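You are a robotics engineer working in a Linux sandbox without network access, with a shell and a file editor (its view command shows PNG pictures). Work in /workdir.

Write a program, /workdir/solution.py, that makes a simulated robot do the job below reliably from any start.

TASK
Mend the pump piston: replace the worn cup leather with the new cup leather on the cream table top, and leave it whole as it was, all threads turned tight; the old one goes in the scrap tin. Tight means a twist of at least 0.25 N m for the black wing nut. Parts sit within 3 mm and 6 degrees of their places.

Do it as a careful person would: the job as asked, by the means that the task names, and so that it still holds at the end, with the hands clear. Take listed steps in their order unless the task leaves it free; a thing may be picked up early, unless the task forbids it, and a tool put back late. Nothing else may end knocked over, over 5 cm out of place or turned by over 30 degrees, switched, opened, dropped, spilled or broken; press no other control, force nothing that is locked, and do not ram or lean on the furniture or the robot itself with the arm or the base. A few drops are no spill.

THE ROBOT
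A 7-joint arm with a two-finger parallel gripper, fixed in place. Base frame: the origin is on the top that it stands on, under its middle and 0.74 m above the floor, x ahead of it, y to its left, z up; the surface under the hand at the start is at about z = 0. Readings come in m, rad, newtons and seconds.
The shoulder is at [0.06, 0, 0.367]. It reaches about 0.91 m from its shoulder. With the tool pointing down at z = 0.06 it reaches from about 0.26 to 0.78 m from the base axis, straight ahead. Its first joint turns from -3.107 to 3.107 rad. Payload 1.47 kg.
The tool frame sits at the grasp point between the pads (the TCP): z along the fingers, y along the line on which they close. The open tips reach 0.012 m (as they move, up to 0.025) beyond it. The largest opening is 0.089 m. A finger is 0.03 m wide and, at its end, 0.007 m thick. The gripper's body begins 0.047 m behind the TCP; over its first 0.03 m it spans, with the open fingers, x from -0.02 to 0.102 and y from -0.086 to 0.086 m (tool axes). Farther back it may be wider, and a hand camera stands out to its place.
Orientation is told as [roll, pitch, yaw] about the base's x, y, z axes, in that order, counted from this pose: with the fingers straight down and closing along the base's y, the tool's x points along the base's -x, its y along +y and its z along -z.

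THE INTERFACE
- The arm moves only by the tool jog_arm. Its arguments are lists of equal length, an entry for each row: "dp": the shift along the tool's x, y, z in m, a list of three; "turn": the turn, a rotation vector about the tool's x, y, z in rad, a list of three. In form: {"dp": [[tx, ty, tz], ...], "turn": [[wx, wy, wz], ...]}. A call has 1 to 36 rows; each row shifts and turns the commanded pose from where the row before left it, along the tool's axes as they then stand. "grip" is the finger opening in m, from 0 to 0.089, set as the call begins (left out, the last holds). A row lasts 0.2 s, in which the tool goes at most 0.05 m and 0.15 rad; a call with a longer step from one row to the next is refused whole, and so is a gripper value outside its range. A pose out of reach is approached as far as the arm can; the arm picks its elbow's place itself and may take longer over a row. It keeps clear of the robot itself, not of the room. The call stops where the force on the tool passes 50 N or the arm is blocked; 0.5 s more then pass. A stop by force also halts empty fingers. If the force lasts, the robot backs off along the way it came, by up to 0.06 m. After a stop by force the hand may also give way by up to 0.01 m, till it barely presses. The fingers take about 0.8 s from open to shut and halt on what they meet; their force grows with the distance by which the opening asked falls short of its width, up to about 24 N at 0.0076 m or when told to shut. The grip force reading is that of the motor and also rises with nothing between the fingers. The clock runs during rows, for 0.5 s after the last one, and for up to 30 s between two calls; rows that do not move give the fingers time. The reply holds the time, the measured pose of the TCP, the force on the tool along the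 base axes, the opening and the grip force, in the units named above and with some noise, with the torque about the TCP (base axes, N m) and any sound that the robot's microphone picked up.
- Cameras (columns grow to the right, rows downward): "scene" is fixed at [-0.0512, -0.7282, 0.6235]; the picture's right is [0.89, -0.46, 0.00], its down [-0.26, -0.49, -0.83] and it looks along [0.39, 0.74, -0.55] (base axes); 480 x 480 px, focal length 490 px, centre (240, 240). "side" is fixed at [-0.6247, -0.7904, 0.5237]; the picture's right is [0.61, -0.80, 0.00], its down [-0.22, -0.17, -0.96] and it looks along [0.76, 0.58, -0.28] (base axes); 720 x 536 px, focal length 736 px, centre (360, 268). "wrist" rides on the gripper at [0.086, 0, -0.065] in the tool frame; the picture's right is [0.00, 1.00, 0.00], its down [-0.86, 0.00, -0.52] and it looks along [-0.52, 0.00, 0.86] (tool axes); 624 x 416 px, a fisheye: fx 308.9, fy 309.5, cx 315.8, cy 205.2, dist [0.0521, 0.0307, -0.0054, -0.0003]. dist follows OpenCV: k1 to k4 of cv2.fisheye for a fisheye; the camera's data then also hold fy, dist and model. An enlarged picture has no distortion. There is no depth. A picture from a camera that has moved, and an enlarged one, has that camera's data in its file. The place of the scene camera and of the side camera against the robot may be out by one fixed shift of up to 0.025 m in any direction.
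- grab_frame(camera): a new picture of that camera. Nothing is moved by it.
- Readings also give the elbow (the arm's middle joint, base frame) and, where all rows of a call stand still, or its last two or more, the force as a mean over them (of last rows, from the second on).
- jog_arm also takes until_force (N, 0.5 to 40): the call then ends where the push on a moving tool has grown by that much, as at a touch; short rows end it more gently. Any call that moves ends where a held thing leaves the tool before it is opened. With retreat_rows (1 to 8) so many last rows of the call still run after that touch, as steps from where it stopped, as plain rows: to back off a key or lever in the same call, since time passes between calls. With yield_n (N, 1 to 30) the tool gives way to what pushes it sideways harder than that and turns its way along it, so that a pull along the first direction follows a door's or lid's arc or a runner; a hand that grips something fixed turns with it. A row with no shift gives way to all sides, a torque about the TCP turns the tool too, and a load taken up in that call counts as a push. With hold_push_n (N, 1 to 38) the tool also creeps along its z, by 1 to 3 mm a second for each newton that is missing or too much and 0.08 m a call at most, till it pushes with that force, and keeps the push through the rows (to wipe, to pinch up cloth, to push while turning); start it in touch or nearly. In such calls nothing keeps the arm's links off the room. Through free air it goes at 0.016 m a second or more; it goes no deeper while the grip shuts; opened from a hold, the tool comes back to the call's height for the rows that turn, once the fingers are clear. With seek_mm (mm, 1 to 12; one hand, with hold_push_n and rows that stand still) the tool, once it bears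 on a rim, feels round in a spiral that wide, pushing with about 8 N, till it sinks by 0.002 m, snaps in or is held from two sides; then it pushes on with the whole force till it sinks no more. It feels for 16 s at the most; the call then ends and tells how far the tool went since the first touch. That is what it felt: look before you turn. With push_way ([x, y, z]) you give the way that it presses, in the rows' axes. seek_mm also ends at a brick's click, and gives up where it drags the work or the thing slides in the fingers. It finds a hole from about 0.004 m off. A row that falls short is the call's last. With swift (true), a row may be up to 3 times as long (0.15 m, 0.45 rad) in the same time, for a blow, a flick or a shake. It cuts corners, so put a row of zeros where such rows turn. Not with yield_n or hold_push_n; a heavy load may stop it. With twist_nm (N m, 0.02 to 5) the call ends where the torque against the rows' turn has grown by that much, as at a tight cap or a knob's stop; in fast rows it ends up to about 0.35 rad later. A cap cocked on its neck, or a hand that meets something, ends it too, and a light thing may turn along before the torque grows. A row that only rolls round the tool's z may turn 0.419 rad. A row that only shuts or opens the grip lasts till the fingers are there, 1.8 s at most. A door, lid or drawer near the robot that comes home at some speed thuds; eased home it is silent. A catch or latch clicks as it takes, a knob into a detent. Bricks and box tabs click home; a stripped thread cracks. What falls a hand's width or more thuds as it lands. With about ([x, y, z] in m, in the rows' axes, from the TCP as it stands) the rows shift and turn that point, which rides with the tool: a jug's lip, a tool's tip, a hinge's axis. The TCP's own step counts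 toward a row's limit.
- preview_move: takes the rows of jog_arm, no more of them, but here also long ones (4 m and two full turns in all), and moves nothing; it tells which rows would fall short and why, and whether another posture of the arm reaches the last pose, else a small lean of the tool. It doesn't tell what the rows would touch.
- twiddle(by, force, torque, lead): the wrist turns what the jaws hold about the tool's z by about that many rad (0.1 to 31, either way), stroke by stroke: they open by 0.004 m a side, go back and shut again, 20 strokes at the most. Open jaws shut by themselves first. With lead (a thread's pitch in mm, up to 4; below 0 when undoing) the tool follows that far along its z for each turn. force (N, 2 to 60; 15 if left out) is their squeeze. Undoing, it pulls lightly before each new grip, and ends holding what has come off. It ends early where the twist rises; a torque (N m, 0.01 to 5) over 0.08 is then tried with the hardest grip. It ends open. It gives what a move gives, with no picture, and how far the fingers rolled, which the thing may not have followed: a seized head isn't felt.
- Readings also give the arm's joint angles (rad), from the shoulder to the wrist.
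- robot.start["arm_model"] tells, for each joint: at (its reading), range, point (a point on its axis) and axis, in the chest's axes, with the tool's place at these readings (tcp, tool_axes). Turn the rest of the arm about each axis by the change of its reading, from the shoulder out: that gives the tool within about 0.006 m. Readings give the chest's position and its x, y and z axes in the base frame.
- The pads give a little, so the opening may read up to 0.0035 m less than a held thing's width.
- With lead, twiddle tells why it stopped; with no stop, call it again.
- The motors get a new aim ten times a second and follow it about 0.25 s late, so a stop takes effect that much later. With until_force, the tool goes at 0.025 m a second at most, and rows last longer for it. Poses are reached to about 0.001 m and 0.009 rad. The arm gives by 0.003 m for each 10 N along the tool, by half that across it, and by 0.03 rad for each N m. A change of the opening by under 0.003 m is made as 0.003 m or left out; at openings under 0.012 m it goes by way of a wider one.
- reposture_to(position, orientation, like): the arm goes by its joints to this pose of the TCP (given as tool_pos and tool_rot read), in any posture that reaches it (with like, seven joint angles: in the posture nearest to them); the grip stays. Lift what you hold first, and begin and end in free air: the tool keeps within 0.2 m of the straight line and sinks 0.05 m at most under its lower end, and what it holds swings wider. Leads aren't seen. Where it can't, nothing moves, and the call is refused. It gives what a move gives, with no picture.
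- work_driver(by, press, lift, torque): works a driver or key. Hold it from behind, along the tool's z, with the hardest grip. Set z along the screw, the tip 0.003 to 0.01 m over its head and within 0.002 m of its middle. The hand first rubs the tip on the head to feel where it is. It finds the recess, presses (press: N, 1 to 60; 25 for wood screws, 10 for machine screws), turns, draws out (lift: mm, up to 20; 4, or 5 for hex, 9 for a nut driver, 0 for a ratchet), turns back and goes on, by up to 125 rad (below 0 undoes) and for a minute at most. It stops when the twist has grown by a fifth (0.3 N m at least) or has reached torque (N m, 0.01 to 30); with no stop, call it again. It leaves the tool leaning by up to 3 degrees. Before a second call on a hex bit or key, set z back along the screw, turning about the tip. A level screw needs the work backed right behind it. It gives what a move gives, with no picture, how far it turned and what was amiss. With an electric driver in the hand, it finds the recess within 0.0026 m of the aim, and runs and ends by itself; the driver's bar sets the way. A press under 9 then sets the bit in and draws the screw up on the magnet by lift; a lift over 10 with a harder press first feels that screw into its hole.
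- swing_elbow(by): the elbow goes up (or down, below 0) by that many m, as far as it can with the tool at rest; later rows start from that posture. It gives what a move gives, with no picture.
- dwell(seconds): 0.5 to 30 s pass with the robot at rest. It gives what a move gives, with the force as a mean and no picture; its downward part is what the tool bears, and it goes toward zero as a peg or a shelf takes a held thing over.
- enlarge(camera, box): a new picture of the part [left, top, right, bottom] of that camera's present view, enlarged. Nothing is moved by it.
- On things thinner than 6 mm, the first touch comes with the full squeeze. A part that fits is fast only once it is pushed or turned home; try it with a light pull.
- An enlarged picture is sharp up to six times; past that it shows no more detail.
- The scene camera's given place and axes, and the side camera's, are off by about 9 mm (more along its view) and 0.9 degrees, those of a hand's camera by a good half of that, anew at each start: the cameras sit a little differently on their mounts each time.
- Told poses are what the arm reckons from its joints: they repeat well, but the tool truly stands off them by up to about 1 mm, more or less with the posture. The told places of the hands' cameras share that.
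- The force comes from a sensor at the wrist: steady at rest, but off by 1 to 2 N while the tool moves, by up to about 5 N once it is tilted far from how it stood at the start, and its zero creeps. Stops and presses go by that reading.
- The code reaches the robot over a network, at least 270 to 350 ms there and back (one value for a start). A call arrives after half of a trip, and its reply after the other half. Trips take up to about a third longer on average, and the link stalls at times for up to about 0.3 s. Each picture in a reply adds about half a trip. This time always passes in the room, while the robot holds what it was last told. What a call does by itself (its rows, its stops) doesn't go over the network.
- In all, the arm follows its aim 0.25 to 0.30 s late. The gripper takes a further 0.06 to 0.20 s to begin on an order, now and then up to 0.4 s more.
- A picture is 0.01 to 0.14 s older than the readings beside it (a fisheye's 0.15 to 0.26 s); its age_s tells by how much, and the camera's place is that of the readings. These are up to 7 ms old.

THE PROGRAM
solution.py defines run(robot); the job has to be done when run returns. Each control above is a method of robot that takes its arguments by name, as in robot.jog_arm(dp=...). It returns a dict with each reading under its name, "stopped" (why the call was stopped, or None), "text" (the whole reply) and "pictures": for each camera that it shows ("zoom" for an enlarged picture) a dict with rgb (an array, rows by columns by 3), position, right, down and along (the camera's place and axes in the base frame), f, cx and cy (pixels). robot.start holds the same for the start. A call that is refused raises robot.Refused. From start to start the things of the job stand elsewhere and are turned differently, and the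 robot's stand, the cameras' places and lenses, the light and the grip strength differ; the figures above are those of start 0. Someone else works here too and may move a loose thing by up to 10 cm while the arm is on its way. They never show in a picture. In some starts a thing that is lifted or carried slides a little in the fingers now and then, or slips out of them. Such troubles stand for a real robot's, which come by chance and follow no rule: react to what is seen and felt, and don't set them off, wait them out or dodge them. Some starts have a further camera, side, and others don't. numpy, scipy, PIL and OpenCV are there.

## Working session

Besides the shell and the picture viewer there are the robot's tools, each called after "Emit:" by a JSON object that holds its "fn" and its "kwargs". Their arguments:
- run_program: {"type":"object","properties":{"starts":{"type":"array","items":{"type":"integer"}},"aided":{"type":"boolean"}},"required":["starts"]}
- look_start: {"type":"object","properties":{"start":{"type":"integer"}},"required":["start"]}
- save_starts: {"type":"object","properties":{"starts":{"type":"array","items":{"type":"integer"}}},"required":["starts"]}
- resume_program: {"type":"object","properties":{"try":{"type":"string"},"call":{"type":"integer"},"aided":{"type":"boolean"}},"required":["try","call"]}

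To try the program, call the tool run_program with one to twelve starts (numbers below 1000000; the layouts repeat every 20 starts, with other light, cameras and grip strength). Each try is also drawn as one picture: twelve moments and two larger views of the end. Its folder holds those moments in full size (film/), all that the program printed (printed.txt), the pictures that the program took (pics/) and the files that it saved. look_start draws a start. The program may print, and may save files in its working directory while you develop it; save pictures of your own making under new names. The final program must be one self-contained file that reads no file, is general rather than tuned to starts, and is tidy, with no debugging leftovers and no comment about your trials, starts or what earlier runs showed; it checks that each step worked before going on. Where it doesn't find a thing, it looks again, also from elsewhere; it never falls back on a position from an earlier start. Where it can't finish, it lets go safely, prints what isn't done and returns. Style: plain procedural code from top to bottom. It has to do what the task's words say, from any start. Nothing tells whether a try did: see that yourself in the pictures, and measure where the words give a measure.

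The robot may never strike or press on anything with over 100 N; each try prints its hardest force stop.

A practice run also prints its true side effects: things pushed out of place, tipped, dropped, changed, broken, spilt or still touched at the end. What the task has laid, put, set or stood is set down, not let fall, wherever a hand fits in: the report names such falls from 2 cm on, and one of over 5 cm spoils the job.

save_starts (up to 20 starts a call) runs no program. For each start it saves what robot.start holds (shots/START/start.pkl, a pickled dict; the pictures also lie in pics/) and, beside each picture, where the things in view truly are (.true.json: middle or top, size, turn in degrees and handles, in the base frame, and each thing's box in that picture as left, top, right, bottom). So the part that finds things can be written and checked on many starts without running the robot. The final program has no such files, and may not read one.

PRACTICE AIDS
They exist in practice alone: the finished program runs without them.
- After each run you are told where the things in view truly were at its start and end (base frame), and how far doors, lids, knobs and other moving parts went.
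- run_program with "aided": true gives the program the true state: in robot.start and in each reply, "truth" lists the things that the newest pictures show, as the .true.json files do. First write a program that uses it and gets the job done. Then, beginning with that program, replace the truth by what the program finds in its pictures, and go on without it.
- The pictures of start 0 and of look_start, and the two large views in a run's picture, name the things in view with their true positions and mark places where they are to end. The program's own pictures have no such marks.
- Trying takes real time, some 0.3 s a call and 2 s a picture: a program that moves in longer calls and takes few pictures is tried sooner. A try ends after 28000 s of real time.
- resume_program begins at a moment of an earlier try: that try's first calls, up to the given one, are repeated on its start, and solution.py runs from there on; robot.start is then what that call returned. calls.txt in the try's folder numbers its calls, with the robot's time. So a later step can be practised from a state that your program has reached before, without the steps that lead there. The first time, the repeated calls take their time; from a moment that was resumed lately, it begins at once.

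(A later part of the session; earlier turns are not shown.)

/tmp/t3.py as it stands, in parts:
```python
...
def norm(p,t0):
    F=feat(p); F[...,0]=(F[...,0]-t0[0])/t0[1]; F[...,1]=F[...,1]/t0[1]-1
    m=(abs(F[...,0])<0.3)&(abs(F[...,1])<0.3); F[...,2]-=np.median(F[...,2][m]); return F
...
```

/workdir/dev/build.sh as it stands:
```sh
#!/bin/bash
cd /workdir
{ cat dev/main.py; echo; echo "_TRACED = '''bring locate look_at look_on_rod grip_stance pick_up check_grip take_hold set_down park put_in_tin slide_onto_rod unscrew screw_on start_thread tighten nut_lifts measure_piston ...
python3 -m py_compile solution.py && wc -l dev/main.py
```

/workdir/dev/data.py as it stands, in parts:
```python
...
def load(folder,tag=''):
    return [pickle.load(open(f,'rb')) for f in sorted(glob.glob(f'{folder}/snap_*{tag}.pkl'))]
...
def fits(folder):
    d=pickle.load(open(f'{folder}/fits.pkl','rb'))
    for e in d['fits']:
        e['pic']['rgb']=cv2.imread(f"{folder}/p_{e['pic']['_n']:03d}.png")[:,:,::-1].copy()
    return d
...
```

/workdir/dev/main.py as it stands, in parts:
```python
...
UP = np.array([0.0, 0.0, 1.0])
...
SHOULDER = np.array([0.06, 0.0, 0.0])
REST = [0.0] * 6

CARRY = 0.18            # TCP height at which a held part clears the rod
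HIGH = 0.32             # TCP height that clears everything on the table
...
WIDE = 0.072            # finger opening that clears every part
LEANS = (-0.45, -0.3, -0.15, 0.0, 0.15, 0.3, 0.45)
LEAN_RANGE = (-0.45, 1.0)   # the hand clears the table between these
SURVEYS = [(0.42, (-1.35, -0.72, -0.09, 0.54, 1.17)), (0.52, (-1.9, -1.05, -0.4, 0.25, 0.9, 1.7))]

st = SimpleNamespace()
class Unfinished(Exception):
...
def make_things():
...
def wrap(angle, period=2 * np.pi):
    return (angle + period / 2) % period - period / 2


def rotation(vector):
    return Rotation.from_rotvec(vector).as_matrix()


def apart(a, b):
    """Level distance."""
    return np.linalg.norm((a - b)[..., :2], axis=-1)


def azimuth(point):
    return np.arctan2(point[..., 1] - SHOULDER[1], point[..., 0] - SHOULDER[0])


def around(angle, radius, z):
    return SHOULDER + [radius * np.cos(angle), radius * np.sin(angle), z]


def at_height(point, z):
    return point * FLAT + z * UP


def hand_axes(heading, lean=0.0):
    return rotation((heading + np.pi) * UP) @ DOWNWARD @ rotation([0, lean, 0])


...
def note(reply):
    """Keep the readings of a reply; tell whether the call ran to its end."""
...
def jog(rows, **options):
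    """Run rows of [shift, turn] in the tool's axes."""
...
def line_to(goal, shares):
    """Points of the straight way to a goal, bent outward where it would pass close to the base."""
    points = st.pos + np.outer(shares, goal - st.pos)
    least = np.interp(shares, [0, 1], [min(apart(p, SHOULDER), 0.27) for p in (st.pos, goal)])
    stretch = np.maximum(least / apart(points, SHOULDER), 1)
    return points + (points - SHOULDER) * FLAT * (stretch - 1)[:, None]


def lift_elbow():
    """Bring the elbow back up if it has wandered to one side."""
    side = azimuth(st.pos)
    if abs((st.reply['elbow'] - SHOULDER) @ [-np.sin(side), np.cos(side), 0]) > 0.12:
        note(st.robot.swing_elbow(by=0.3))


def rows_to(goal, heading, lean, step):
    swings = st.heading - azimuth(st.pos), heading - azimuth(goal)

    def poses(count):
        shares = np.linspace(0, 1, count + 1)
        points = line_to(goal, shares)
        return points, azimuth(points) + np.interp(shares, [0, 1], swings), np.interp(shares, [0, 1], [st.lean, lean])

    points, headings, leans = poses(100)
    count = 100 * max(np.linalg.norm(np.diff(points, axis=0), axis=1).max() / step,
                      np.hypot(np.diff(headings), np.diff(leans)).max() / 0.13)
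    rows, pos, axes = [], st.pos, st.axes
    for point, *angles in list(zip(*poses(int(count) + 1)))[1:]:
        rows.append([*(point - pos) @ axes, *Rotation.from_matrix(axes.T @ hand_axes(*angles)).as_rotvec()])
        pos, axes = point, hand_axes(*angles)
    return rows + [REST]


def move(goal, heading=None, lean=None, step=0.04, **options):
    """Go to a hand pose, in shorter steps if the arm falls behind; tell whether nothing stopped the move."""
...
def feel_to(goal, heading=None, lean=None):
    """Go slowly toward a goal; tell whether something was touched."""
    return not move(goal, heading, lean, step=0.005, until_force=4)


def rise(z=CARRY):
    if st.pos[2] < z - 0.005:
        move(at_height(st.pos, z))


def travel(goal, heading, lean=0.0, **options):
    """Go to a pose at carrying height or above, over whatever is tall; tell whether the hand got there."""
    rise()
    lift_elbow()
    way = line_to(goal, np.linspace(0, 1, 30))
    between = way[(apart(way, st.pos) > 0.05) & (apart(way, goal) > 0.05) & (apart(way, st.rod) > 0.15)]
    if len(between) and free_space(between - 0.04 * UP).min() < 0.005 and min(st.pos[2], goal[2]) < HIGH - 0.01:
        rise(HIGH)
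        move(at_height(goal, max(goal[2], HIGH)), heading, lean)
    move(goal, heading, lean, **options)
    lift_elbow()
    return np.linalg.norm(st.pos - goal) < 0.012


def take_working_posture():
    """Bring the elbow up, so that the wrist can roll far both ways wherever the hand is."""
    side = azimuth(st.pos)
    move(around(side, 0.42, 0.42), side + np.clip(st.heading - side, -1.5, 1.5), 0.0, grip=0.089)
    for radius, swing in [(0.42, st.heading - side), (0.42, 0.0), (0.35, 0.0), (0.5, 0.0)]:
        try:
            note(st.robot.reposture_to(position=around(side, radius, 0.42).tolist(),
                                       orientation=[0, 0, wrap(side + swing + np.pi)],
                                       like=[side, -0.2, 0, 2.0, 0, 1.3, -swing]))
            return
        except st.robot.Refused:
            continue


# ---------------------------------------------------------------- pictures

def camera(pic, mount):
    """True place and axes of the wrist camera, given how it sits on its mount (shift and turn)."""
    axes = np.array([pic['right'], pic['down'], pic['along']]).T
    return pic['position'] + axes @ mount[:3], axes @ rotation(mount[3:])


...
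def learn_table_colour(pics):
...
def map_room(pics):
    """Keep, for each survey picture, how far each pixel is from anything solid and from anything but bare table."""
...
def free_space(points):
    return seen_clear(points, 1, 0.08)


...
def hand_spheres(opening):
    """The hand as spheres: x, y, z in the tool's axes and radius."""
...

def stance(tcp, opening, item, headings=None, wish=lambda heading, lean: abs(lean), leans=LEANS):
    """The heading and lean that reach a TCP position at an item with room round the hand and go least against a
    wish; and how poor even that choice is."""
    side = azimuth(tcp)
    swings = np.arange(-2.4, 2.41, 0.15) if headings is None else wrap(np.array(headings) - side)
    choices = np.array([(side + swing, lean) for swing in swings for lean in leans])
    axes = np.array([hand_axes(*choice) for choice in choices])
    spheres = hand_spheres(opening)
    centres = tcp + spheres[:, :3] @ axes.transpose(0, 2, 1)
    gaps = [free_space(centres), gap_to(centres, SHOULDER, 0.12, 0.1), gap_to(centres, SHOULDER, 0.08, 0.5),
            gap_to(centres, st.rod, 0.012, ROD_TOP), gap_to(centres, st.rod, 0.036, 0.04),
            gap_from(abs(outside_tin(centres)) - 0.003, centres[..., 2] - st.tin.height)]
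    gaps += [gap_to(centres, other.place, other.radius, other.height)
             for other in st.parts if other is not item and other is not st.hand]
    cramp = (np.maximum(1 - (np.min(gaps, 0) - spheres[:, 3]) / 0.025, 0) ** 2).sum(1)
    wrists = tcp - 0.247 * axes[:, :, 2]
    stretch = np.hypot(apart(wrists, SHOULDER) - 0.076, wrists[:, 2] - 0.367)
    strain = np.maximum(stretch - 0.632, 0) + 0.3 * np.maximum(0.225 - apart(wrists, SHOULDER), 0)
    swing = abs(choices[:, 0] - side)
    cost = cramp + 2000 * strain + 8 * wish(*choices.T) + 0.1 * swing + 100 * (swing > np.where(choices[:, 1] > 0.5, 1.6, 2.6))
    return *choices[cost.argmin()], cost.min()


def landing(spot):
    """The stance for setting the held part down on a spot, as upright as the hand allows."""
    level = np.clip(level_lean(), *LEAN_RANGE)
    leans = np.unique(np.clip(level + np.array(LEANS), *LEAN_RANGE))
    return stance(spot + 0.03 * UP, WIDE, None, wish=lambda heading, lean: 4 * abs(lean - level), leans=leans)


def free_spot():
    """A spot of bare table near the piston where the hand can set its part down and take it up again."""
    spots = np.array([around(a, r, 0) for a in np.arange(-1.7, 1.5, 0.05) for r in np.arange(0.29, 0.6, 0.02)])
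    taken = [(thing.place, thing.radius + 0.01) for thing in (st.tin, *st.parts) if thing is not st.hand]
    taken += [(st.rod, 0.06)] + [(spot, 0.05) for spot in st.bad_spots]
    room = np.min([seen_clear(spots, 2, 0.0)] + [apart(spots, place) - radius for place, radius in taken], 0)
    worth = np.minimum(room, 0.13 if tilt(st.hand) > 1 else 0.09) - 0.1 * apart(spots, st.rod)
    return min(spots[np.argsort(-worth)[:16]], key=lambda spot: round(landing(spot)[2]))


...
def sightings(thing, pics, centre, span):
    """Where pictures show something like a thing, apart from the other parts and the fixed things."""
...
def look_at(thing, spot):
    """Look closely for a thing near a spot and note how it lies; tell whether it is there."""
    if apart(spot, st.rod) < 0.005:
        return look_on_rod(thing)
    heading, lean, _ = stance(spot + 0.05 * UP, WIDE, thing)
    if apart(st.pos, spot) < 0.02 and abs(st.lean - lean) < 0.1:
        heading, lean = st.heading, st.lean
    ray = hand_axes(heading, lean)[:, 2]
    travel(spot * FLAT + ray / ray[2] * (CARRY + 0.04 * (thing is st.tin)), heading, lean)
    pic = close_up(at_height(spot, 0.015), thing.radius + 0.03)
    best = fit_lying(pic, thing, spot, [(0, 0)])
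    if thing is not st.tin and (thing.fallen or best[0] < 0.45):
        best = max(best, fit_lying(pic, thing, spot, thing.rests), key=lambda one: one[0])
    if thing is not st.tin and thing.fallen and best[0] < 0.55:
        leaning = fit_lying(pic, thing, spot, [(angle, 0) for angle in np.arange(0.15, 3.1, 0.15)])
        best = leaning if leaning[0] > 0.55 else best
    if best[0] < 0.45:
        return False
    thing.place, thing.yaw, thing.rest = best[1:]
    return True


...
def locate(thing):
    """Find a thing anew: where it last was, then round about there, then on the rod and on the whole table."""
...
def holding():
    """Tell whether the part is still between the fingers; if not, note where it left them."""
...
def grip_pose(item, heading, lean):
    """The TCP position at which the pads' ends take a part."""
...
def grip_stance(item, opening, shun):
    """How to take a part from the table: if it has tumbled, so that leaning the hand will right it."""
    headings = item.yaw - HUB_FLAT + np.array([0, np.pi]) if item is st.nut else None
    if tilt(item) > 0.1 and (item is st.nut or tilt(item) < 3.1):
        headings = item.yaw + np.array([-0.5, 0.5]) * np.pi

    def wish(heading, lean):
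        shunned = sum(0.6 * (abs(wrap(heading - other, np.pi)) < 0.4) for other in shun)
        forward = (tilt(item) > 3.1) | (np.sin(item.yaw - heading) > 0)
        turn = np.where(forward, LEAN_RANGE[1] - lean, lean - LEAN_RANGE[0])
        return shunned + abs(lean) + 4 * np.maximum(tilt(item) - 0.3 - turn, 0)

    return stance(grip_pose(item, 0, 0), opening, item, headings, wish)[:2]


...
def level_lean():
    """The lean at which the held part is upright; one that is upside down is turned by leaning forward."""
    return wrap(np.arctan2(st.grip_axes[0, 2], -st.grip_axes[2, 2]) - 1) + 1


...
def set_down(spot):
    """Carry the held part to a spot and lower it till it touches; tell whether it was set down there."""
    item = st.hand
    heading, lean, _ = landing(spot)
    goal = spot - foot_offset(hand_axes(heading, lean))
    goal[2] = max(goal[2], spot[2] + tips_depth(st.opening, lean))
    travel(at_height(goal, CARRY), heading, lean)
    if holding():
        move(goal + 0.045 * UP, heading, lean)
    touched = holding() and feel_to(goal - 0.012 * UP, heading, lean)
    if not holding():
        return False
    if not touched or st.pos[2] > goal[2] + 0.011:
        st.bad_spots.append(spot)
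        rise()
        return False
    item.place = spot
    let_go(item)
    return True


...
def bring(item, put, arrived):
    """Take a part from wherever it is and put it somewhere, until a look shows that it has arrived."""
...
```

```bash
cd /workdir && python3 dev/brief.py 015_start120 296 320 all | cut -c1-250; python3 dev/brief.py 015_start115 335 372 | cut -c1-200;  python3 dev/brief.py 015_start118 318 350 | cut -c1-200
```

```text
#296 8 {uf4} [0.3832 -0.0925 0.0384] [0.002 -0.457 -2.393] F [0.6 0.4 -0.2] w 0.0621 q [-0.6 0.5 0.4 2.4 -0.9 0.8 -0.1]
#297 2  [0.3836 -0.0912 0.0385] [-0.007 -0.447 -2.39] F [0.6 0.3 0.0] w 0.0621 q [-0.6 0.5 0.4 2.4 -0.9 0.8 -0.2]
#298 2  [0.3825 -0.0917 0.0383] [0.003 -0.447 -2.393] F [0.8 0.4 0.3] w 0.0621 q [-0.6 0.5 0.4 2.4 -0.9 0.8 -0.1]
#299 2 {grip: 0.0} [0.3821 -0.0921 0.0382] [0.002 -0.448 -2.387] F [0.78 0.29 0.12] w 0.0456 q [-0.6 0.5 0.4 2.4 -0.9 0.8 -0.1]
<take_hold True foot [0.0044, 0.0001, 0.0269] lean -0.448
<pick_up True
#300 5  [0.3816 -0.091 0.1805] [0.002 -0.447 -2.387] F [0.8 0.2 -2.7] w 0.0448 q [-0.7 0.0 0.6 2.5 -0.4 1.0 -0.5]
#301 30  [0.2502 -0.1926 0.1811] [0.0 0.421 2.449] F [1.1 0.4 -2.5] w 0.0448 q [-0.3 -0.9 -1.1 3.2 -1.4 0.5 0.7]  out of reach approached as far as the arm can: row 15 (row 15: the arm would meet the robots body; short by 0.012 m and 0.122 rad)
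#302 0 {by: 0.3} [0.2502 -0.1927 0.1811] [0.002 0.421 2.45] F [0.8 0.4 -2.6] w 0.0448 q [-0.3 -0.9 -1.1 3.2 -1.4 0.5 0.7]
#303 16  [0.2502 -0.1927 0.1811] [0.002 0.421 2.45] F [1.0 0.5 -2.4] w 0.0448 q [-0.3 -0.9 -1.1 3.2 -1.4 0.5 0.7]  out of reach approached as far as the arm can: row 1 (row 1: the arm would meet the robots body; short by 0.012 m and 0.122 rad)
#304 0 {by: 0.3} [0.2502 -0.1927 0.1811] [0.002 0.421 2.45] F [1.0 0.1 -2.5] w 0.0448 q [-0.3 -0.9 -1.1 3.2 -1.4 0.5 0.7]
#305 20  [0.2502 -0.1927 0.1811] [0.002 0.421 2.45] F [0.9 0.3 -2.3] w 0.0448 q [-0.3 -0.9 -1.1 3.2 -1.4 0.5 0.7]  out of reach approached as far as the arm can: row 1 (row 1: the arm would meet the robots body; short by 0.009 m and 0.105 rad)
#306 0 {by: 0.3} [0.2502 -0.1927 0.1811] [0.002 0.421 2.45] F [0.7 0.5 -2.5] w 0.0448 q [-0.3 -0.9 -1.1 3.2 -1.4 0.5 0.7]
#307 0 {by: 0.3} [0.2502 -0.1927 0.1811] [0.002 0.421 2.45] F [0.9 0.4 -2.5] w 0.0448 q [-0.3 -0.9 -1.1 3.2 -1.4 0.5 0.7]
#308 36 {uf4} [0.2502 -0.1927 0.1811] [0.002 0.421 2.45] F [1.0 0.3 -2.3] w 0.0448 q [-0.3 -0.9 -1.1 3.2 -1.4 0.5 0.7]  out of reach approached as far as the arm can: row 1 (row 1: the arm would meet the robots body; short by 0.005 m and 0.035 rad)
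#309 11 {uf4} [0.2406 -0.2136 0.138] [0.288 0.636 2.354] F [0.6 0.2 -2.2] w 0.0448 q [0.1 -0.6 -1.2 3.1 -2.2 0.8 1.8]
#310 0 {by: 0.3} [0.2401 -0.214 0.1382] [0.286 0.636 2.354] F [0.7 0.3 -2.3] w 0.0448 q [-0.3 -0.3 -0.6 3.1 -2.3 0.5 2.1]
<take_hold True foot [0.0006, 0.0007, 0.0215] lean -0.445
<pick_up True
#338 26 {uf4} [0.4719 -0.4226 0.0653] [-0.008 1.348 2.632] F [-1.0 -0.1 -1.3] w 0.0216 q [-1.2 1.3 0.2 1.9 -0.6 -1.3 -0.2] STOP row 25: the arm was blocked (forearm on something outside)
TIP wing nut asked 1.35 lean 1.3480068958578373
>bring ['wing nut', 'fit_on_rod', 'seated']
FIT #342 [0.5035, -0.4464, 0.0095] tilt 0.00 ang 2.873 score 0.17 (black wing nut, [0.52, -0.441, 0.01], -10.0, 0)
<look_at False
<sightings [[0.523, -0.442, 0.0], [0.395, -0.31, 0.0]]
FIT #346 [0.5208, -0.4415, 0.0095] tilt 0.00 ang 2.962 score 0.82 (black wing nut, [0.52, -0.441, 0.01], -10.0, 0)
<grip_stance [-0.5726, 0.0]
<take_hold True foot [-0.0003, -0.0007, 0.0179] lean -0.005
<pick_up True
>slide_onto_rod [0.108, 0.9235]
FIT #355 [0.3909, -0.2501, 0.1625] tilt 0.01 ang 0.002 score 0.64 (black wing nut, [0.391, -0.25, 0.162], 75.0, 0)
<check_grip True foot [-0.0006, 0.0001, 0.0175] lean -0.007
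#357 4 {uf4} [0.3906 -0.2489 0.1361] [-0.002 -0.005 -2.215] F [-0.8 0.6 0.5] w 0.0212 q [-1.4 0.2 0.7 2.4 -0.3 0.5 -1.3] STOP row 4: touch
<slide_onto_rod True
<nut_lifts False
<start_thread True
FIT #319 [0.351, -0.3409, 0.16] tilt 0.00 ang 0.011 score 0.71 (black wing nut, [0.351, -0.34, 0.16], -117.0, 0)
<check_grip True foot [0.0009, 0.0, 0.0199] lean -0.011
#322 4 {uf4} [0.3501 -0.3408 0.1384] [0.005 -0.01 -2.426] F [-0.5 -0.6 0.4] w 0.0213 q [-1.6 0.3 0.7 2.3 -0.4 0.6 -1.3] STOP row 4: touch
<slide_onto_rod True
<nut_lifts False
<start_thread True
```

```bash
cd /workdir && python3 - <<'E'
s=open('dev/main.py').read()
def rep(a,b,n=1):
    global s
    assert s.count(a)==n,(a,s.count(a))
    s=s.replace(a,b)
rep('''    side = azimuth(st.pos)
    if abs((st.reply['elbow'] - SHOULDER) @ [-np.sin(side), np.cos(side), 0]) > 0.12:
        note(st.robot.swing_elbow(by=0.3))
''','''    side = azimuth(st.pos - WRIST * st.axes[:, 2])
    if abs((st.reply['elbow'] - SHOULDER) @ [-np.sin(side), np.cos(side), 0]) > 0.12 and not wound_up():
        note(st.robot.swing_elbow(by=0.3))
''')
rep('''def lift_elbow():
''','''def wound_up():
    """Tell whether the shoulder or the wrist has turned over, which leaves its joints little room."""
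    joints = st.reply['joint angles']
    return abs(joints[2]) > 1.4 or abs(joints[4]) > 2.2 or joints[5] < -0.5


def lift_elbow():
''')
rep('''    swings = st.heading - azimuth(st.pos), heading - azimuth(goal)
''','''    swings = st.heading - azimuth(st.pos), heading - azimuth(goal)
    slant = Rotation.from_matrix(hand_axes(st.heading, st.lean).T @ st.axes).as_rotvec()
''')
rep('''        return points, azimuth(points) + np.interp(shares, [0, 1], swings), np.interp(shares, [0, 1], [st.lean, lean])

    points, headings, leans = poses(100)
    count = 100 * max(np.linalg.norm(np.diff(points, axis=0), axis=1).max() / step,
                      np.hypot(np.diff(headings), np.diff(leans)).max() / 0.13)
    rows, pos, axes = [], st.pos, st.axes
    for point, *angles in list(zip(*poses(int(count) + 1)))[1:]:
        rows.append([*(point - pos) @ axes, *Rotation.from_matrix(axes.T @ hand_axes(*angles)).as_rotvec()])
        pos, axes = point, hand_axes(*angles)
    return rows + [REST]
''','''        headings = azimuth(points) + np.interp(shares, [0, 1], swings)
        leans = np.interp(shares, [0, 1], [st.lean, lean])
        axes = np.array([*map(hand_axes, headings, leans)]) @ rotation(np.outer(1 - shares, slant))
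        back = axes[:-1].transpose(0, 2, 1)
        return np.c_[(back @ np.diff(points, axis=0)[..., None])[..., 0], Rotation.from_matrix(back @ axes[1:]).as_rotvec()]

    fine = poses(40)
    count = 40 * max(np.linalg.norm(fine[:, :3], axis=1).max() / step, np.linalg.norm(fine[:, 3:], axis=1).max() / 0.13)
    return [*poses(int(count) + 1), REST]
''')
s=s.replace("def poses(count):","def rows(count):").replace("fine = poses(40)","fine = rows(40)").replace("[*poses(int(count) + 1), REST]","[*rows(int(count) + 1), REST]")
a=s.index('def travel('); b=s.index('# ---------------------------------------------------------------- pictures')
s=s[:a]+'''def take_working_posture(side):
    """Go high up on one side of the base and straighten the arm, so that the wrist can roll far both ways."""
    rise(HIGH)
    move(around(side, 0.42, 0.42), side + np.clip(st.heading - azimuth(st.pos), -1.5, 1.5), 0.0)
    for radius, swing in [(0.42, st.heading - azimuth(st.pos)), (0.42, 0.0), (0.35, 0.0), (0.5, 0.0)]:
        try:
            note(st.robot.reposture_to(position=around(side, radius, 0.42).tolist(),
                                       orientation=[0, 0, wrap(side + swing + np.pi)],
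                                       like=[side, -0.2, 0, 2.0, 0, 1.3, -swing]))
            return
        except st.robot.Refused:
            continue


def go_over(goal, heading, lean, **options):
    """Go to a pose over whatever is tall on the way; tell whether nothing stopped the move."""
    way = line_to(goal, np.linspace(0, 1, 30))
    between = way[(apart(way, st.pos) > 0.05) & (apart(way, goal) > 0.05) & (apart(way, st.rod) > 0.15)]
    if len(between) and free_space(between - 0.04 * UP).min() < 0.005 and min(st.pos[2], goal[2]) < HIGH - 0.01:
        if not (rise(HIGH) and move(at_height(goal, max(goal[2], HIGH)), heading, lean)):
            return False
    return move(goal, heading, lean, **options)


def travel(goal, heading, lean=0.0, **options):
    """Go to a pose at carrying height or above, with the arm in a good posture; tell whether the hand got there."""
    rise()
    for again in (False, True):
        if again or wound_up():
            take_working_posture(azimuth(st.pos))
        if lean > STEEP:
            move(st.pos, azimuth(st.pos), 0.0)
            take_working_posture(azimuth(goal))
        if not go_over(goal, heading, lean, **options):
            return False
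        if not again:
            lift_elbow()
        if np.linalg.norm(st.pos - goal) < 0.012 and (again or lean > STEEP or not wound_up()):
            return True
    return False


'''+s[b:]
rep('''    if st.pos[2] < z - 0.005:
        move(at_height(st.pos, z))
''','''    return st.pos[2] > z - 0.005 or move(at_height(st.pos, z))
''')
rep('''LEAN_RANGE = (-0.45, 1.0)   # the hand clears the table between these
''','''LEAN_RANGE = (-0.45, 1.0)   # the hand clears the table between these
STEEP = 0.6             # past this lean the hand has to point straight away from the base
''')
rep('''REST = [0.0] * 6
''','''WRIST = 0.247           # from the TCP back to the wrist
REST = [0.0] * 6
''')
rep("wrists = tcp - 0.247 * axes[:, :, 2]","wrists = tcp - WRIST * axes[:, :, 2]")
rep('''    rise(HIGH)
    lift_elbow()
    pics = []
''','''    if wound_up():
        take_working_posture(azimuth(st.pos))
    rise(HIGH)
    pics = []
''')
rep('''        take_working_posture()
''','''        take_working_posture(azimuth(st.pos))
''')
# stance with spheres
rep('''def stance(tcp, opening, item, headings=None,''','''def stance(tcp, spheres, item, headings=None,''')
rep('''    spheres = hand_spheres(opening)
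''','')
rep('''    cost = cramp + 2000 * strain + 8 * wish(*choices.T) + 0.1 * swing + 100 * (swing > np.where(choices[:, 1] > 0.5, 1.6, 2.6))
''','''    cost = cramp + 2000 * strain + 8 * wish(*choices.T) + 0.1 * swing + 100 * (swing > 2.6)
''')
rep('''    leans = np.unique(np.clip(level + np.array(LEANS), *LEAN_RANGE))
    return stance(spot + 0.03 * UP, WIDE, None, wish=lambda heading, lean: 4 * abs(lean - level), leans=leans)
''','''    if level > STEEP:
        spheres = np.vstack([hand_spheres(WIDE), (-0.076, 0, -WRIST, 0.055)])
        return stance(spot + 0.03 * UP, spheres, None, [azimuth(spot)], lambda heading, lean: 0, [level])
    leans = np.unique(np.clip(level + np.array(LEANS), LEAN_RANGE[0], STEEP))
    return stance(spot + 0.03 * UP, hand_spheres(WIDE), None, None, lambda heading, lean: 4 * abs(lean - level), leans)
''')
rep('''    spots = np.array([around(a, r, 0) for a in np.arange(-1.7, 1.5, 0.05) for r in np.arange(0.29, 0.6, 0.02)])
''','''    radii = np.arange(0.5, 0.68, 0.03) if level_lean() > STEEP else np.arange(0.29, 0.6, 0.02)
    spots = np.array([around(a, r, 0) for a in np.arange(-1.7, 1.5, 0.05) for r in radii])
''')
rep('''    return min(spots[np.argsort(-worth)[:16]], key=lambda spot: round(landing(spot)[2]))''',
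'''    return min(spots[np.argsort(-worth)[:40]], key=lambda spot: round(landing(spot)[2]))''')
rep("stance(spot + 0.05 * UP, WIDE, thing)","stance(spot + 0.05 * UP, hand_spheres(WIDE), thing)")
rep("stance(grip_pose(item, 0, 0), opening, item, headings, wish)","stance(grip_pose(item, 0, 0), hand_spheres(opening), item, headings, wish)")
rep('''    travel(at_height(goal, CARRY), heading, lean)
    if holding():
        move(goal + 0.045 * UP, heading, lean)
    touched = holding() and feel_to(goal - 0.012 * UP, heading, lean)
''','''    touched = (travel(at_height(goal, CARRY), heading, lean) and move(goal + 0.045 * UP, heading, lean)
               and feel_to(goal - 0.012 * UP, heading, lean))
''')
open('dev/main.py','w').write(s)
E
sed -n '/^def rows_to/,/^def move/p' dev/main.py
cat > /tmp/t17.py <<'E'
import sys; sys.path.insert(0,'/workdir/dev')
import numpy as np, time, main as m, main_v3 as o
for M in (m,o):
    st=M.st; st.pos=np.array([.3,-.2,.18]); st.heading=-1.; st.lean=.2; st.axes=M.hand_axes(-1,.2)@M.rotation([0.002,0,0])
    t=time.time(); R=np.array(M.rows_to(np.array([.2,.3,.3]),2.,-.3,.04)); print(len(R),time.time()-t,np.linalg.norm(R[:,:3],axis=1).max(),np.linalg.norm(R[:,3:],axis=1).max())
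    p,a=st.pos.copy(),st.axes.copy()
    for r in R: p=p+a@r[:3]; a=a@M.rotation(r[3:])
    print(p,abs(a-M.hand_axes(2,-.3)).max())
E
python3 /tmp/t17.py
```

```text
def rows_to(goal, heading, lean, step):
    swings = st.heading - azimuth(st.pos), heading - azimuth(goal)
    slant = Rotation.from_matrix(hand_axes(st.heading, st.lean).T @ st.axes).as_rotvec()

    def rows(count):
        shares = np.linspace(0, 1, count + 1)
        points = line_to(goal, shares)
        headings = azimuth(points) + np.interp(shares, [0, 1], swings)
        leans = np.interp(shares, [0, 1], [st.lean, lean])
        axes = np.array([*map(hand_axes, headings, leans)]) @ rotation(np.outer(1 - shares, slant))
        back = axes[:-1].transpose(0, 2, 1)
        return np.c_[(back @ np.diff(points, axis=0)[..., None])[..., 0], Rotation.from_matrix(back @ axes[1:]).as_rotvec()]

    fine = rows(40)
    count = 40 * max(np.linalg.norm(fine[:, :3], axis=1).max() / step, np.linalg.norm(fine[:, 3:], axis=1).max() / 0.13)
    return [*rows(int(count) + 1), REST]


def move(goal, heading=None, lean=None, step=0.04, **options):
31 0.002313375473022461 0.023711418423073213 0.12672701198739336
[0.2 0.3 0.3] 6.661338147750939e-16
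31 0.0022797584533691406 0.023711418423073213 0.12672424158925935
[0.2 0.3 0.3] 6.106226635438361e-16
```

```bash
cd /workdir && python3 - <<'E'
s=open('dev/main.py').read()
def rep(a,b,n=1):
    global s
    assert s.count(a)==n,(a,s.count(a))
    s=s.replace(a,b)
rep('def take_working_posture(side):','def take_working_posture(side, most_swing=1.5):')
rep('np.clip(st.heading - azimuth(st.pos), -1.5, 1.5), 0.0)','np.clip(st.heading - azimuth(st.pos), -most_swing, most_swing), 0.0)')
rep('''            move(st.pos, azimuth(st.pos), 0.0)
            take_working_posture(azimuth(goal))
''','''            take_working_posture(azimuth(goal), 0.0)
''')
open('dev/main.py','w').write(s)
E
for r in 013_start110:137 013_start109:210 012_start74:301 012_start77:279; do echo $r; n=${r#*:}; grep -E "^ *(#$((n-1))|#$((n-2))|#$((n-3))) |FIT #$n |FIT #$((n+2)) " runs/${r%:*}/log.txt | cut -c1-170; grep -E ">bring|>set_down|<set_down" runs/${r%:*}/log.txt | tr -d ' \n' | cut -c1-900; echo; done
cat > dev/harness2.py <<'E'

# ================= practice only: go on from a moment of an earlier try =================
import re as _re, glob as _glob
_CASES = [('013_start110', 136), ('013_start109', 209), ('012_start74', 300), ('012_start77', 278)]
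def _resume(robot):
    st.robot, st.hand, st.bad_spots = robot, None, []
    here = np.array(robot.start['tool_pos'])
    def pos_at(run, n):
        out = None
        for l in open(f'/workdir/runs/{run}/log.txt'):
            m = _re.match(r' *#(\d+) .*?(\[[-0-9., e]*\]) \[[^\]]*\] F', l)
            if m and int(m[1]) <= n: out = np.array(eval(m[2]))
        return out
    run, n = min(_CASES, key=lambda c: np.linalg.norm(pos_at(*c) - here))
    print(run, n)
    d = _pk.load(open(f'/workdir/runs/{run}/fits.pkl', 'rb'))
    pics = [dict(e['pic'], rgb=cv2.imread(f"/workdir/runs/{run}/p_{e['pic']['_n']:03d}.png")[:, :, ::-1].copy()) for e in d['fits'] if 'out' not in e][:5]
    jog([REST], grip=WIDE)
    robot.start = dict(st.reply, pictures=robot.grab_frame(camera='wrist')['pictures'])
    eye, axes = camera(robot.start['pictures']['wrist'], np.zeros(6))
    st.camera_shift, st.camera_axes = (eye - st.pos) @ st.axes, st.axes.T @ axes
    st.mount, st.rod = d['mount'], d['rod']
    make_things(); learn_table_colour(pics); map_room(pics)
    for item in (st.nut, st.keeper, st.upper, st.spacer, st.worn): item.place = st.rod + item.seat * UP
    for thing in (st.tin, st.new): thing.place = sightings(thing, pics, SHOULDER, 0.86)[0]
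    steps = [(item, park, parked) for item in (st.nut, st.keeper, st.upper, st.spacer)] + [(st.worn, put_in_tin, in_tin)]
    steps += [(item, fit_on_rod, seated) for item in (st.new, st.spacer, st.upper, st.keeper, st.nut)]
    k = -1
    for l in open(f'/workdir/runs/{run}/log.txt'):
        s = l.strip(); m = _re.match(r'#(\d+)', s)
        if m and int(m[1]) > n: break
        if s.startswith('>bring'):
            if k >= 5: steps[k][0].place = st.rod + steps[k][0].seat * UP
            k += 1
        if s.startswith('>set_down'): steps[k][0].place = np.array(eval(s.split(' ', 1)[1])[0])
    item = steps[k][0]; item.fallen = True; item.place = at_height(st.pos, 0)
    locate(st.tin)
    bring(item, park if k >= 5 else steps[k][1], parked)
    rise(HIGH)
_run = _resume
E
cat > dev/build_resume.sh <<'E'
#!/bin/bash
cd /workdir; bash dev/build.sh; cat dev/harness2.py >> solution.py; python3 -m py_compile solution.py
E
bash dev/build_resume.sh; sed -n 135,138p runs/013_start110/calls.txt
```

```text
013_start110:137
      #134 272.4 5  [0.2141, -0.4649, 0.3202] [0.005, 0.299, 1.896] F [-0.1, -0.7, 0.2] M 0.0 w 0.072 q [-2.3, -0.2, 1.0, 2.3, 0.3, 0.7, -0.2] 
      #136 274.8 5  [0.1834, -0.4714, 0.1791] [-0.004, -0.002, 1.824] F [0.3, -0.3, 0.7] M 0.0 w 0.072 q [-2.2, 0.4, 0.9, 2.1, -0.5, 0.8, 0.3] 
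      FIT #137 [0.1824, -0.4688, 0.0] ang 0.000 score 0.38 0.0s
      FIT #139 [0.3938, -0.4042, 0.0815] ang 0.000 score 0.36 0.0s
>bring['wingnut','park','off_rod']>set_down[[0.3705,-0.236,0.0],-0.65,0.0]<set_downTrue>bring['ironkeeper','park','off_rod']>set_down[[0.2403,-0.2522,0.0],-0.95,0.0]<set_downTrue>bring['upperleather','park','off_rod']>set_down[[0.2145,-0.465,0.0],-1.4,0.0]<set_downFalse

013_start109:210
      #207 395.5 5  [0.4098, -0.0108, 0.32] [0.0, 0.302, 3.112] F [0.0, 0.1, 0.1] M 0.01 w 0.0619 q [-0.4, -0.7, 0.4, 2.7, 0.4, 0.8, -0.3] 
      #209 397.8 5  [0.3569, -0.0335, 0.1796] [0.004, -0.001, 3.032] F [-0.1, 0.4, 0.3] M 0.01 w 0.0619 q [-0.5, -0.3, 0.5, 2.8, 0.2, 0.6, -0.2] 
      FIT #210 [0.3604, -0.0454, 0.0] ang 0.000 score 0.15 0.0s ('brass spacer', [0.358, -0.036, 0.023], 175.0, 90)
      FIT #212 [0.559, 0.0049, 0.0433] ang 0.000 score 0.33 0.0s ('cup leather', [0.559, 0.007, 0.048], -153.0, 0)
>bring['wingnut','park','off_rod']>set_down[[0.4379,0.0965,0.0],0.25,0.0]<set_downTrue>bring['ironkeeper','park','off_rod']>set_down[[0.5391,0.1749,0.0],0.35,0.0]<set_downTrue>bring['upperleather','park','off_rod']>set_down[[0.6045,-0.1684,0.0],-0.3,0.0]<set_downTrue>bring['brassspacer','park','off_rod']>set_down[[0.3696,-0.0155,0.0],-0.05,0.0]<set_downTrue>bring['wornleather','put_in_tin','in_tin']>set_down[[0.6968,0.2566,0.004],-0.3745,0.0]<set_downTrue>bring['newleather','fit_on_rod','seated']>bring['brassspacer','fit_on_rod','seated']

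012_start74:301
      #298 606.5 2  [0.6296, -0.0784, 0.1801] [0.0, -0.005, 1.435] F [0.6, 0.0, -1.2] M 0.01 w 0.0416 q [-0.3, 0.5, 0.2, 1.8, -0.1, 0.8, 1.6] 
      #300 610.7 14  [0.6294, -0.0782, 0.32] [-0.005, 0.302, 3.009] F [0.6, -0.1, -0.7] M 0.01 w 0.0416 q [-0.5, 0.2, 0.4, 2.0, -0.1, 0.7, 0.1] 
      FIT #303 [0.5341, 0.049, -0.0022] ang 0.828 score 0.03 0.2s ('valve cage', [0.629, -0.078, 0.028], -45.0, 0)
>bring['wingnut','park','off_rod']>set_down[[0.5666,-0.2142,0.0],-0.4,0.0]<set_downTrue>bring['ironkeeper','park','off_rod']>set_down[[0.4895,-0.0215,0.0],0.7,0.0]<set_downTrue>bring['upperleather','park','off_rod']>set_down[[0.4639,-0.1474,0.0],-0.35,0.0]<set_downTrue>bring['brassspacer','park','off_rod']>set_down[[0.3638,-0.0616,0.0],-0.2,0.0]<set_downTrue>bring['wornleather','put_in_tin','in_tin']>set_down[[0.3253,0.1623,0.004],0.8951,0.0]<set_downTrue>bring['newleather','fit_on_rod','seated']>set_down[[0.466,-0.3086,0.0],-0.65,0.0]<set_downTrue>bring['brassspacer','fit_on_rod','seated']>bring['upperleather','fit_on_rod','seated']>bring['ironkeeper','fit_on_rod','seated']>bring['wingnut','fit_on_rod','seated']

012_start77:279
      #276 590.5 2  [0.3906, -0.0999, 0.1803] [0.002, -0.002, -2.11] F [0.4, -0.3, 0.7] M 0.0 w 0.042 q [-0.8, -0.2, 0.5, 2.7, 0.1, 0.6, -1.4] 
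      #278 594.4 12  [0.3899, -0.1006, 0.3196] [-0.005, 0.3, 2.843] F [0.2, -0.3, 0.4] M 0.01 w 0.042 q [-0.9, -0.8, 0.5, 2.7, 0.5, 0.9, -0.4] 
      FIT #281 [0.2976, 0.0054, -0.0011] ang 2.830 score 0.11 0.2s ('valve cage', [0.39, -0.1, 0.028], -90.0, 0)
>bring['wingnut','park','off_rod']>set_down[[0.2868,-0.2113,0.0],-0.75,0.0]<set_downTrue>bring['ironkeeper','park','off_rod']>set_down[[0.4258,0.0553,0.0],1.2,0.0]<set_downTrue>bring['upperleather','park','off_rod']>set_down[[0.4314,-0.2541,0.0],-0.6,0.0]<set_downTrue>bring['brassspacer','park','off_rod']>set_down[[0.5733,-0.2479,0.0],-0.9,0.0]<set_downTrue>bring['wornleather','put_in_tin','in_tin']>set_down[[0.2697,0.1512,0.004],0.5397,0.0]<set_downTrue>bring['newleather','fit_on_rod','seated']>bring['brassspacer','fit_on_rod','seated']>bring['upperleather','fit_on_rod','seated']>bring['ironkeeper','fit_on_rod','seated']>bring['wingnut','fit_on_rod','seated']

1076 dev/main.py
135 272.8 s grab_frame
136 274.8 s jog_arm
137 275.1 s enlarge
138 278.2 s jog_arm
```

Emit:
{"fn": "resume_program", "kwargs": {"try": "013_start110", "call": 136, "aided": true}}

```text
start 110: the program ran to its end; ended at 360 s after 44 calls; force stops 0; side effects: none; picture: runs/016_start110/film.png
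truly, at the start (base frame, m): valve cage middle [0.4, -0.39, 0.028], turned -180.0 degrees; cup leather middle [0.3, -0.366, 0.008], turned 83.0 degrees; brass spacer middle [0.4, -0.39, 0.057], turned -180.0 degrees; cup leather middle [0.4, -0.39, 0.077], turned -180.0 degrees; iron keeper middle [0.4, -0.39, 0.086], turned -180.0 degrees; black wing nut middle [0.4, -0.39, 0.108], turned -180.0 degrees; worn cup leather middle [0.4, -0.39, 0.048], turned -180.0 degrees; scrap tin top [0.633, -0.266, 0.004], turned -155.0 degrees; pump barrel middle [0.0, -0.69, 0.13], turned 180.0 degrees; tallow pot middle [-0.03, -0.39, 0.031], turned 180.0 degrees
truly, at the end (base frame, m): valve cage middle [0.4, -0.39, 0.028], turned 180.0 degrees; cup leather middle [0.3, -0.366, 0.008], turned 83.0 degrees; brass spacer middle [0.4, -0.39, 0.057], turned 180.0 degrees; cup leather middle [0.182, -0.435, 0.008], turned 51.0 degrees; iron keeper middle [0.239, -0.252, 0.012], turned -99.0 degrees; black wing nut middle [0.371, -0.237, 0.01], turned 120.0 degrees; worn cup leather middle [0.4, -0.39, 0.048], turned 180.0 degrees; scrap tin top [0.633, -0.266, 0.004], turned -155.0 degrees; tallow pot middle [-0.03, -0.39, 0.031], turned 180.0 degrees; pump barrel middle [0.0, -0.69, 0.13], turned 180.0 degrees; pump piston leaflet middle [0.491, -0.628, 0.133], turned 177.0 degrees
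013_start110 136
t 359.6
```

```bash
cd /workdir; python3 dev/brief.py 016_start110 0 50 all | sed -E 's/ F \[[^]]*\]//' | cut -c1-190
```

```text
#1 1 {grip: 0.072} [0.1836 -0.471 0.1795] [-0.003 0.0 1.823] w 0.072 q [-2.2 0.4 0.9 2.1 -0.5 0.8 0.3]
<sightings ...
<sightings ...
#3 14  [0.6395 -0.2666 0.2197] [0.003 0.002 1.96] w 0.072 q [-1.0 0.8 0.8 1.4 -0.6 1.2 1.1]
FIT #4 [0.6322, -0.2666, 0.0175] tilt 0.00 ang 0.441 score 0.91
>bring ['upper leather', 'park', 'parked']
#5 14  [0.1606 -0.4573 0.1787] [-0.007 0.147 2.576] w 0.072 q [-2.6 0.5 1.2 2.3 -0.6 0.6 -0.4]
#6 0 {by: 0.3} [0.1609 -0.4572 0.1786] [-0.007 0.147 2.576] w 0.072 q [-2.2 0.3 0.8 2.3 -0.2 0.5 -0.7]
FIT #7 [0.1825, -0.4697, 0.0075] tilt 3.14 ang 0.000 score 0.80
<grip_stance [-1.7777, -0.45]
#8 12 {grip: 0.072} [0.1822 -0.4706 0.18] [-0.003 -0.445 1.37] w 0.072 q [-1.8 0.6 0.5 1.7 -0.1 1.3 0.5]
#9 4  [0.1828 -0.4697 0.0629] [0.001 -0.449 1.36] w 0.072 q [-1.8 0.8 0.4 1.7 -0.2 1.1 0.5]
#10 8 {uf4} [0.1824 -0.4711 0.0287] [0.001 -0.447 1.36] w 0.072 q [-1.7 0.9 0.4 1.7 -0.2 1.0 0.5]
#11 2  [0.1826 -0.4711 0.0288] [0.002 -0.459 1.368] w 0.072 q [-1.7 0.9 0.4 1.7 -0.2 1.1 0.5]
#12 2  [0.1818 -0.4705 0.0276] [0.002 -0.447 1.358] w 0.072 q [-1.7 0.9 0.4 1.7 -0.2 1.0 0.5]
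#13 2 {grip: 0.0} [0.1818 -0.4709 0.0281] [0.001 -0.447 1.36] w 0.0495 q [-1.7 0.9 0.4 1.7 -0.2 1.0 0.5]
<take_hold True foot [0.0077, -0.0004, 0.0191] lean 2.695
<pick_up True
#14 5  [0.1812 -0.4699 0.1797] [0.002 -0.447 1.358] w 0.0495 q [-1.8 0.6 0.5 1.7 -0.1 1.3 0.5]
>set_down [[0.1695, -0.4879, 0.0]]
#15 5  [0.1809 -0.4701 0.3201] [-0.005 -0.447 1.368] w 0.0495 q [-1.8 0.5 0.6 1.5 -0.0 1.6 0.5]
#16 6  [0.1516 -0.4089 0.4195] [0.0 0.0 1.786] w 0.0495 q [-1.9 -0.2 0.5 2.0 0.1 1.4 -0.1]
#17 0  [0.1515 -0.4097 0.4195] [0.0 -0.002 1.784] w 0.0495 q [-1.4 -0.2 0.0 2.0 0.0 1.4 0.0]
#18 9  [0.1652 -0.4691 0.181] [0.002 1.002 1.794] w 0.0495 q [-1.4 0.5 0.0 2.7 -0.0 -1.1 -0.0]
#19 4  [0.164 -0.4675 0.0769] [0.001 1.0 1.796] w 0.0495 q [-1.3 0.9 -0.0 2.5 -0.0 -1.3 0.0]
#20 13 {uf4} [0.165 -0.4689 0.0317] [0.0 1.0 1.796] w 0.0495 q [-1.3 1.1 -0.0 2.4 -0.0 -1.4 0.0] STOP row 12: touch
#21 2 {grip: 0.072} [0.165 -0.4689 0.0317] [0.0 1.0 1.794] w 0.072 q [-1.3 1.1 -0.0 2.4 -0.0 -1.4 0.0]
#22 5  [0.1643 -0.4684 0.1801] [0.0 1.0 1.794] w 0.072 q [-1.3 0.5 -0.0 2.7 -0.0 -1.1 0.0]
<set_down True
#23 5  [0.1637 -0.4682 0.3195] [0.0 1.0 1.794] w 0.072 q [-1.3 -0.1 -0.1 2.8 -0.0 -0.6 -0.0]
#24 9  [0.1521 -0.4096 0.4206] [0.0 0.002 1.787] w 0.072 q [-1.3 -0.2 -0.0 2.0 -0.0 1.4 0.0]
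#25 0  [0.1509 -0.4105 0.4201] [0.0 0.002 1.787] w 0.072 q [-1.3 -0.2 -0.0 2.0 -0.0 1.4 0.0]
#26 8  [0.1702 -0.4868 0.1793] [0.0 -0.002 1.789] w 0.072 q [-1.3 0.3 -0.0 2.1 0.0 0.7 0.0]
FIT #27 [0.1623, -0.4576, 0.0187] tilt 2.70 ang 3.663 score 0.50 (cup leather, [0.162, -0.45, 0.008], 50.0, 0)
<look_at False
#28 5 {grip: 0.089} [0.1693 -0.4872 0.3212] [0.0 0.299 1.796] w 0.0887 q [-1.3 -0.1 -0.0 2.3 -0.0 0.7 -0.0]
<sightings [[0.1635, -0.4499, 0.0]]
#30 5  [0.1632 -0.4505 0.1795] [0.0 0.002 1.794] w 0.0887 q [-1.3 0.2 -0.1 2.3 0.0 0.7 -0.0]
FIT #31 [0.1609, -0.4503, 0.0075] tilt 0.00 ang 0.000 score 0.87 (cup leather, [0.162, -0.45, 0.008], 50.0, 0)
<grip_stance [-1.3504, 0.0]
#32 2 {grip: 0.072} [0.1612 -0.4509 0.1796] [0.0 0.002 1.794] w 0.072 q [-1.3 0.2 -0.1 2.3 0.0 0.7 -0.0]
#33 4  [0.1605 -0.4496 0.0636] [0.002 -0.002 1.787] w 0.072 q [-1.3 0.5 -0.0 2.3 0.0 0.4 -0.0]
#34 9 {uf4} [0.161 -0.4504 0.0286] [0.002 0.0 1.787] w 0.072 q [-1.3 0.6 -0.0 2.2 0.0 0.3 -0.0]
#35 2 {grip: 0.0} [0.1611 -0.4504 0.029] [0.002 0.0 1.794] w 0.0505 q [-1.3 0.6 -0.0 2.2 0.0 0.3 -0.0]
<take_hold True foot [-0.0002, 0.0001, 0.0215] lean 0.000
<pick_up True
#36 5  [0.1607 -0.4505 0.1796] [0.002 -0.002 1.794] w 0.0505 q [-1.3 0.2 -0.0 2.3 0.0 0.7 -0.0]
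>set_down [[0.1804, -0.4336, 0.0]]
#37 2  [0.1804 -0.4336 0.1799] [-0.005 -0.004 1.841] w 0.0505 q [-1.3 0.2 -0.0 2.3 0.0 0.7 -0.0]
#38 4  [0.1804 -0.4336 0.0736] [0.002 0.0 1.839] w 0.0505 q [-1.3 0.4 0.0 2.3 -0.0 0.4 0.0]
#39 13 {uf4} [0.1805 -0.4344 0.0288] [-0.001 0.009 1.84] w 0.0505 q [-1.3 0.6 0.0 2.3 -0.0 0.3 0.0] STOP row 11: touch
#40 2 {grip: 0.072} [0.1805 -0.4345 0.0289] [-0.001 0.009 1.84] w 0.0725 q [-1.3 0.6 0.0 2.3 -0.0 0.3 0.0]
#41 5  [0.1802 -0.4348 0.1798] [-0.001 0.009 1.84] w 0.0725 q [-1.3 0.2 -0.0 2.3 0.0 0.7 -0.0]
<set_down True
#42 2  [0.1802 -0.4319 0.1802] [-0.001 0.009 1.84] w 0.0725 q [-1.3 0.2 -0.0 2.3 0.0 0.7 -0.0]
FIT #43 [0.1806, -0.4345, 0.0075] tilt 0.00 ang 0.000 score 0.88 (cup leather, [0.182, -0.435, 0.008], 51.0, 0)
#44 5  [0.1806 -0.4325 0.3202] [-0.001 0.009 1.84] w 0.0725 q [-1.3 -0.1 -0.0 2.1 0.0 1.1 0.0]
```

Emit:
{"fn": "resume_program", "kwargs": {"try": "012_start74", "call": 300, "aided": true}}

```text
start 74: the program ran to its end; ended at 711 s after 47 calls; force stops 0; side effects: none; picture: runs/017_start74/film.png
truly, at the start (base frame, m): valve cage middle [0.629, -0.078, 0.028], turned -45.0 degrees; cup leather middle [0.812, -0.117, 0.008], turned -83.0 degrees; brass spacer middle [0.629, -0.078, 0.057], turned -45.0 degrees; cup leather middle [0.629, -0.078, 0.077], turned -45.0 degrees; iron keeper middle [0.629, -0.078, 0.086], turned -45.0 degrees; black wing nut middle [0.629, -0.078, 0.108], turned -45.0 degrees; worn cup leather middle [0.629, -0.078, 0.048], turned -45.0 degrees; scrap tin top [0.325, 0.162, 0.004], turned -16.0 degrees; pump piston leaflet middle [0.647, 0.21, 0.133], turned -32.0 degrees; scrap tin middle [0.325, 0.162, 0.018], turned -16.0 degrees
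truly, at the end (base frame, m): valve cage middle [0.629, -0.078, 0.028], turned -45.0 degrees; cup leather middle [0.63, -0.078, 0.048], turned -174.0 degrees; brass spacer middle [0.63, -0.077, 0.057], turned -47.0 degrees; cup leather middle [0.63, -0.078, 0.078], turned -44.0 degrees; iron keeper middle [0.63, -0.077, 0.086], turned -47.0 degrees; black wing nut middle [0.566, -0.214, 0.01], turned -180.0 degrees; worn cup leather middle [0.325, 0.163, 0.012], turned 106.0 degrees; scrap tin top [0.325, 0.162, 0.004], turned -16.0 degrees
012_start74 300
t 711.1
```

```bash
cd /workdir && python3 dev/brief.py 017_start74 0 50 | sed -E 's/ F \[[^]]*\]//' | cut -c1-190
```

```text
<sightings ...
<sightings ...
FIT #4 [0.3254, 0.1637, 0.0175] tilt 0.00 ang 2.866 score 0.86 (scrap tin, [0.325, 0.162, 0.018], -16.0, 0)
>bring ['wing nut', 'park', 'parked']
FIT #6 [0.6301, -0.072, 0.1027] tilt 0.00 ang 2.238 score 0.16 (iron keeper, [0.63, -0.077, 0.086], -47.0, 0)
<look_on_rod False
<look_at False
<sightings [[0.6316, -0.1723, 0.0], [0.6676, -0.1163, 0.0], [0.6316, -0.1083, 0.0], [0.6676, -0.1563, 0.0]]
FIT #10 [0.6244, -0.0906, 0.0147] tilt 1.05 ang 3.069 score 0.39 (valve cage, [0.629, -0.078, 0.028], -45.0, 0)
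<look_at False
FIT #12 [0.6717, -0.1199, 0.0121] tilt 1.50 ang 3.919 score 0.36 (black wing nut, [0.641, -0.166, 0.011], -144.0, 90)
<look_at False
FIT #14 [0.6411, -0.1658, 0.0115] tilt 1.57 ang 0.627 score 0.77 (black wing nut, [0.641, -0.166, 0.011], -144.0, 90)
<grip_stance [-0.9443, -0.3]
<take_hold True foot [0.0064, 0.0003, 0.0141] lean 1.265
<pick_up True
>set_down [[0.6183, -0.2697, 0.0]]
#26 13 {uf4} [0.6051 -0.2631 0.0249] [0.005 0.998 2.695] w 0.0552 q [-0.4 1.2 -0.0 2.0 0.0 -1.0 0.0] STOP row 12: touch
<set_down True
FIT #33 [0.6112, -0.2656, 0.0095] tilt 0.00 ang 1.349 score 0.82 (black wing nut, [0.612, -0.266, 0.01], -103.0, 0)
<grip_stance [0.9559, 0.0]
<take_hold True foot [0.0001, 0.0005, 0.0184] lean 0.002
<pick_up True
>set_down [[0.5666, -0.2142, 0.0]]
#42 13 {uf4} [0.5665 -0.2145 0.028] [0.0 0.002 2.744] w 0.0212 q [-0.4 0.8 0.0 1.9 -0.0 0.5 0.0] STOP row 12: touch
<set_down True
FIT #46 [0.5656, -0.2137, 0.0095] tilt 0.00 ang -0.003 score 0.79 (black wing nut, [0.566, -0.214, 0.01], -180.0, 0)
```

Emit:
{"fn": "resume_program", "kwargs": {"try": "013_start109", "call": 209, "aided": true}}

```text
start 109: the program ran to its end; ended at 474 s after 38 calls; force stops 0; side effects: none; picture: runs/018_start109/film.png
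truly, at the start (base frame, m): valve cage middle [0.559, 0.007, 0.028], turned -135.0 degrees; cup leather middle [0.474, -0.1, 0.008], turned -78.0 degrees; brass spacer middle [0.559, 0.007, 0.057], turned -135.0 degrees; cup leather middle [0.559, 0.007, 0.077], turned -135.0 degrees; iron keeper middle [0.559, 0.007, 0.086], turned -135.0 degrees; black wing nut middle [0.559, 0.007, 0.108], turned -135.0 degrees; worn cup leather middle [0.559, 0.007, 0.048], turned -135.0 degrees; scrap tin top [0.697, 0.257, 0.004], turned -134.0 degrees; tallow pot middle [0.254, -0.297, 0.031], turned -135.0 degrees
truly, at the end (base frame, m): valve cage middle [0.559, 0.007, 0.028], turned -135.0 degrees; cup leather middle [0.559, 0.007, 0.048], turned -153.0 degrees; brass spacer middle [0.371, -0.016, 0.013], turned 162.0 degrees; cup leather middle [0.607, -0.169, 0.008], turned -64.0 degrees; iron keeper middle [0.538, 0.175, 0.012], turned -26.0 degrees; black wing nut middle [0.438, 0.096, 0.01], turned 172.0 degrees; worn cup leather middle [0.698, 0.257, 0.012], turned -76.0 degrees; scrap tin top [0.697, 0.257, 0.004], turned -134.0 degrees; tallow pot middle [0.254, -0.297, 0.031], turned -135.0 degrees
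013_start109 209
t 474.1
```

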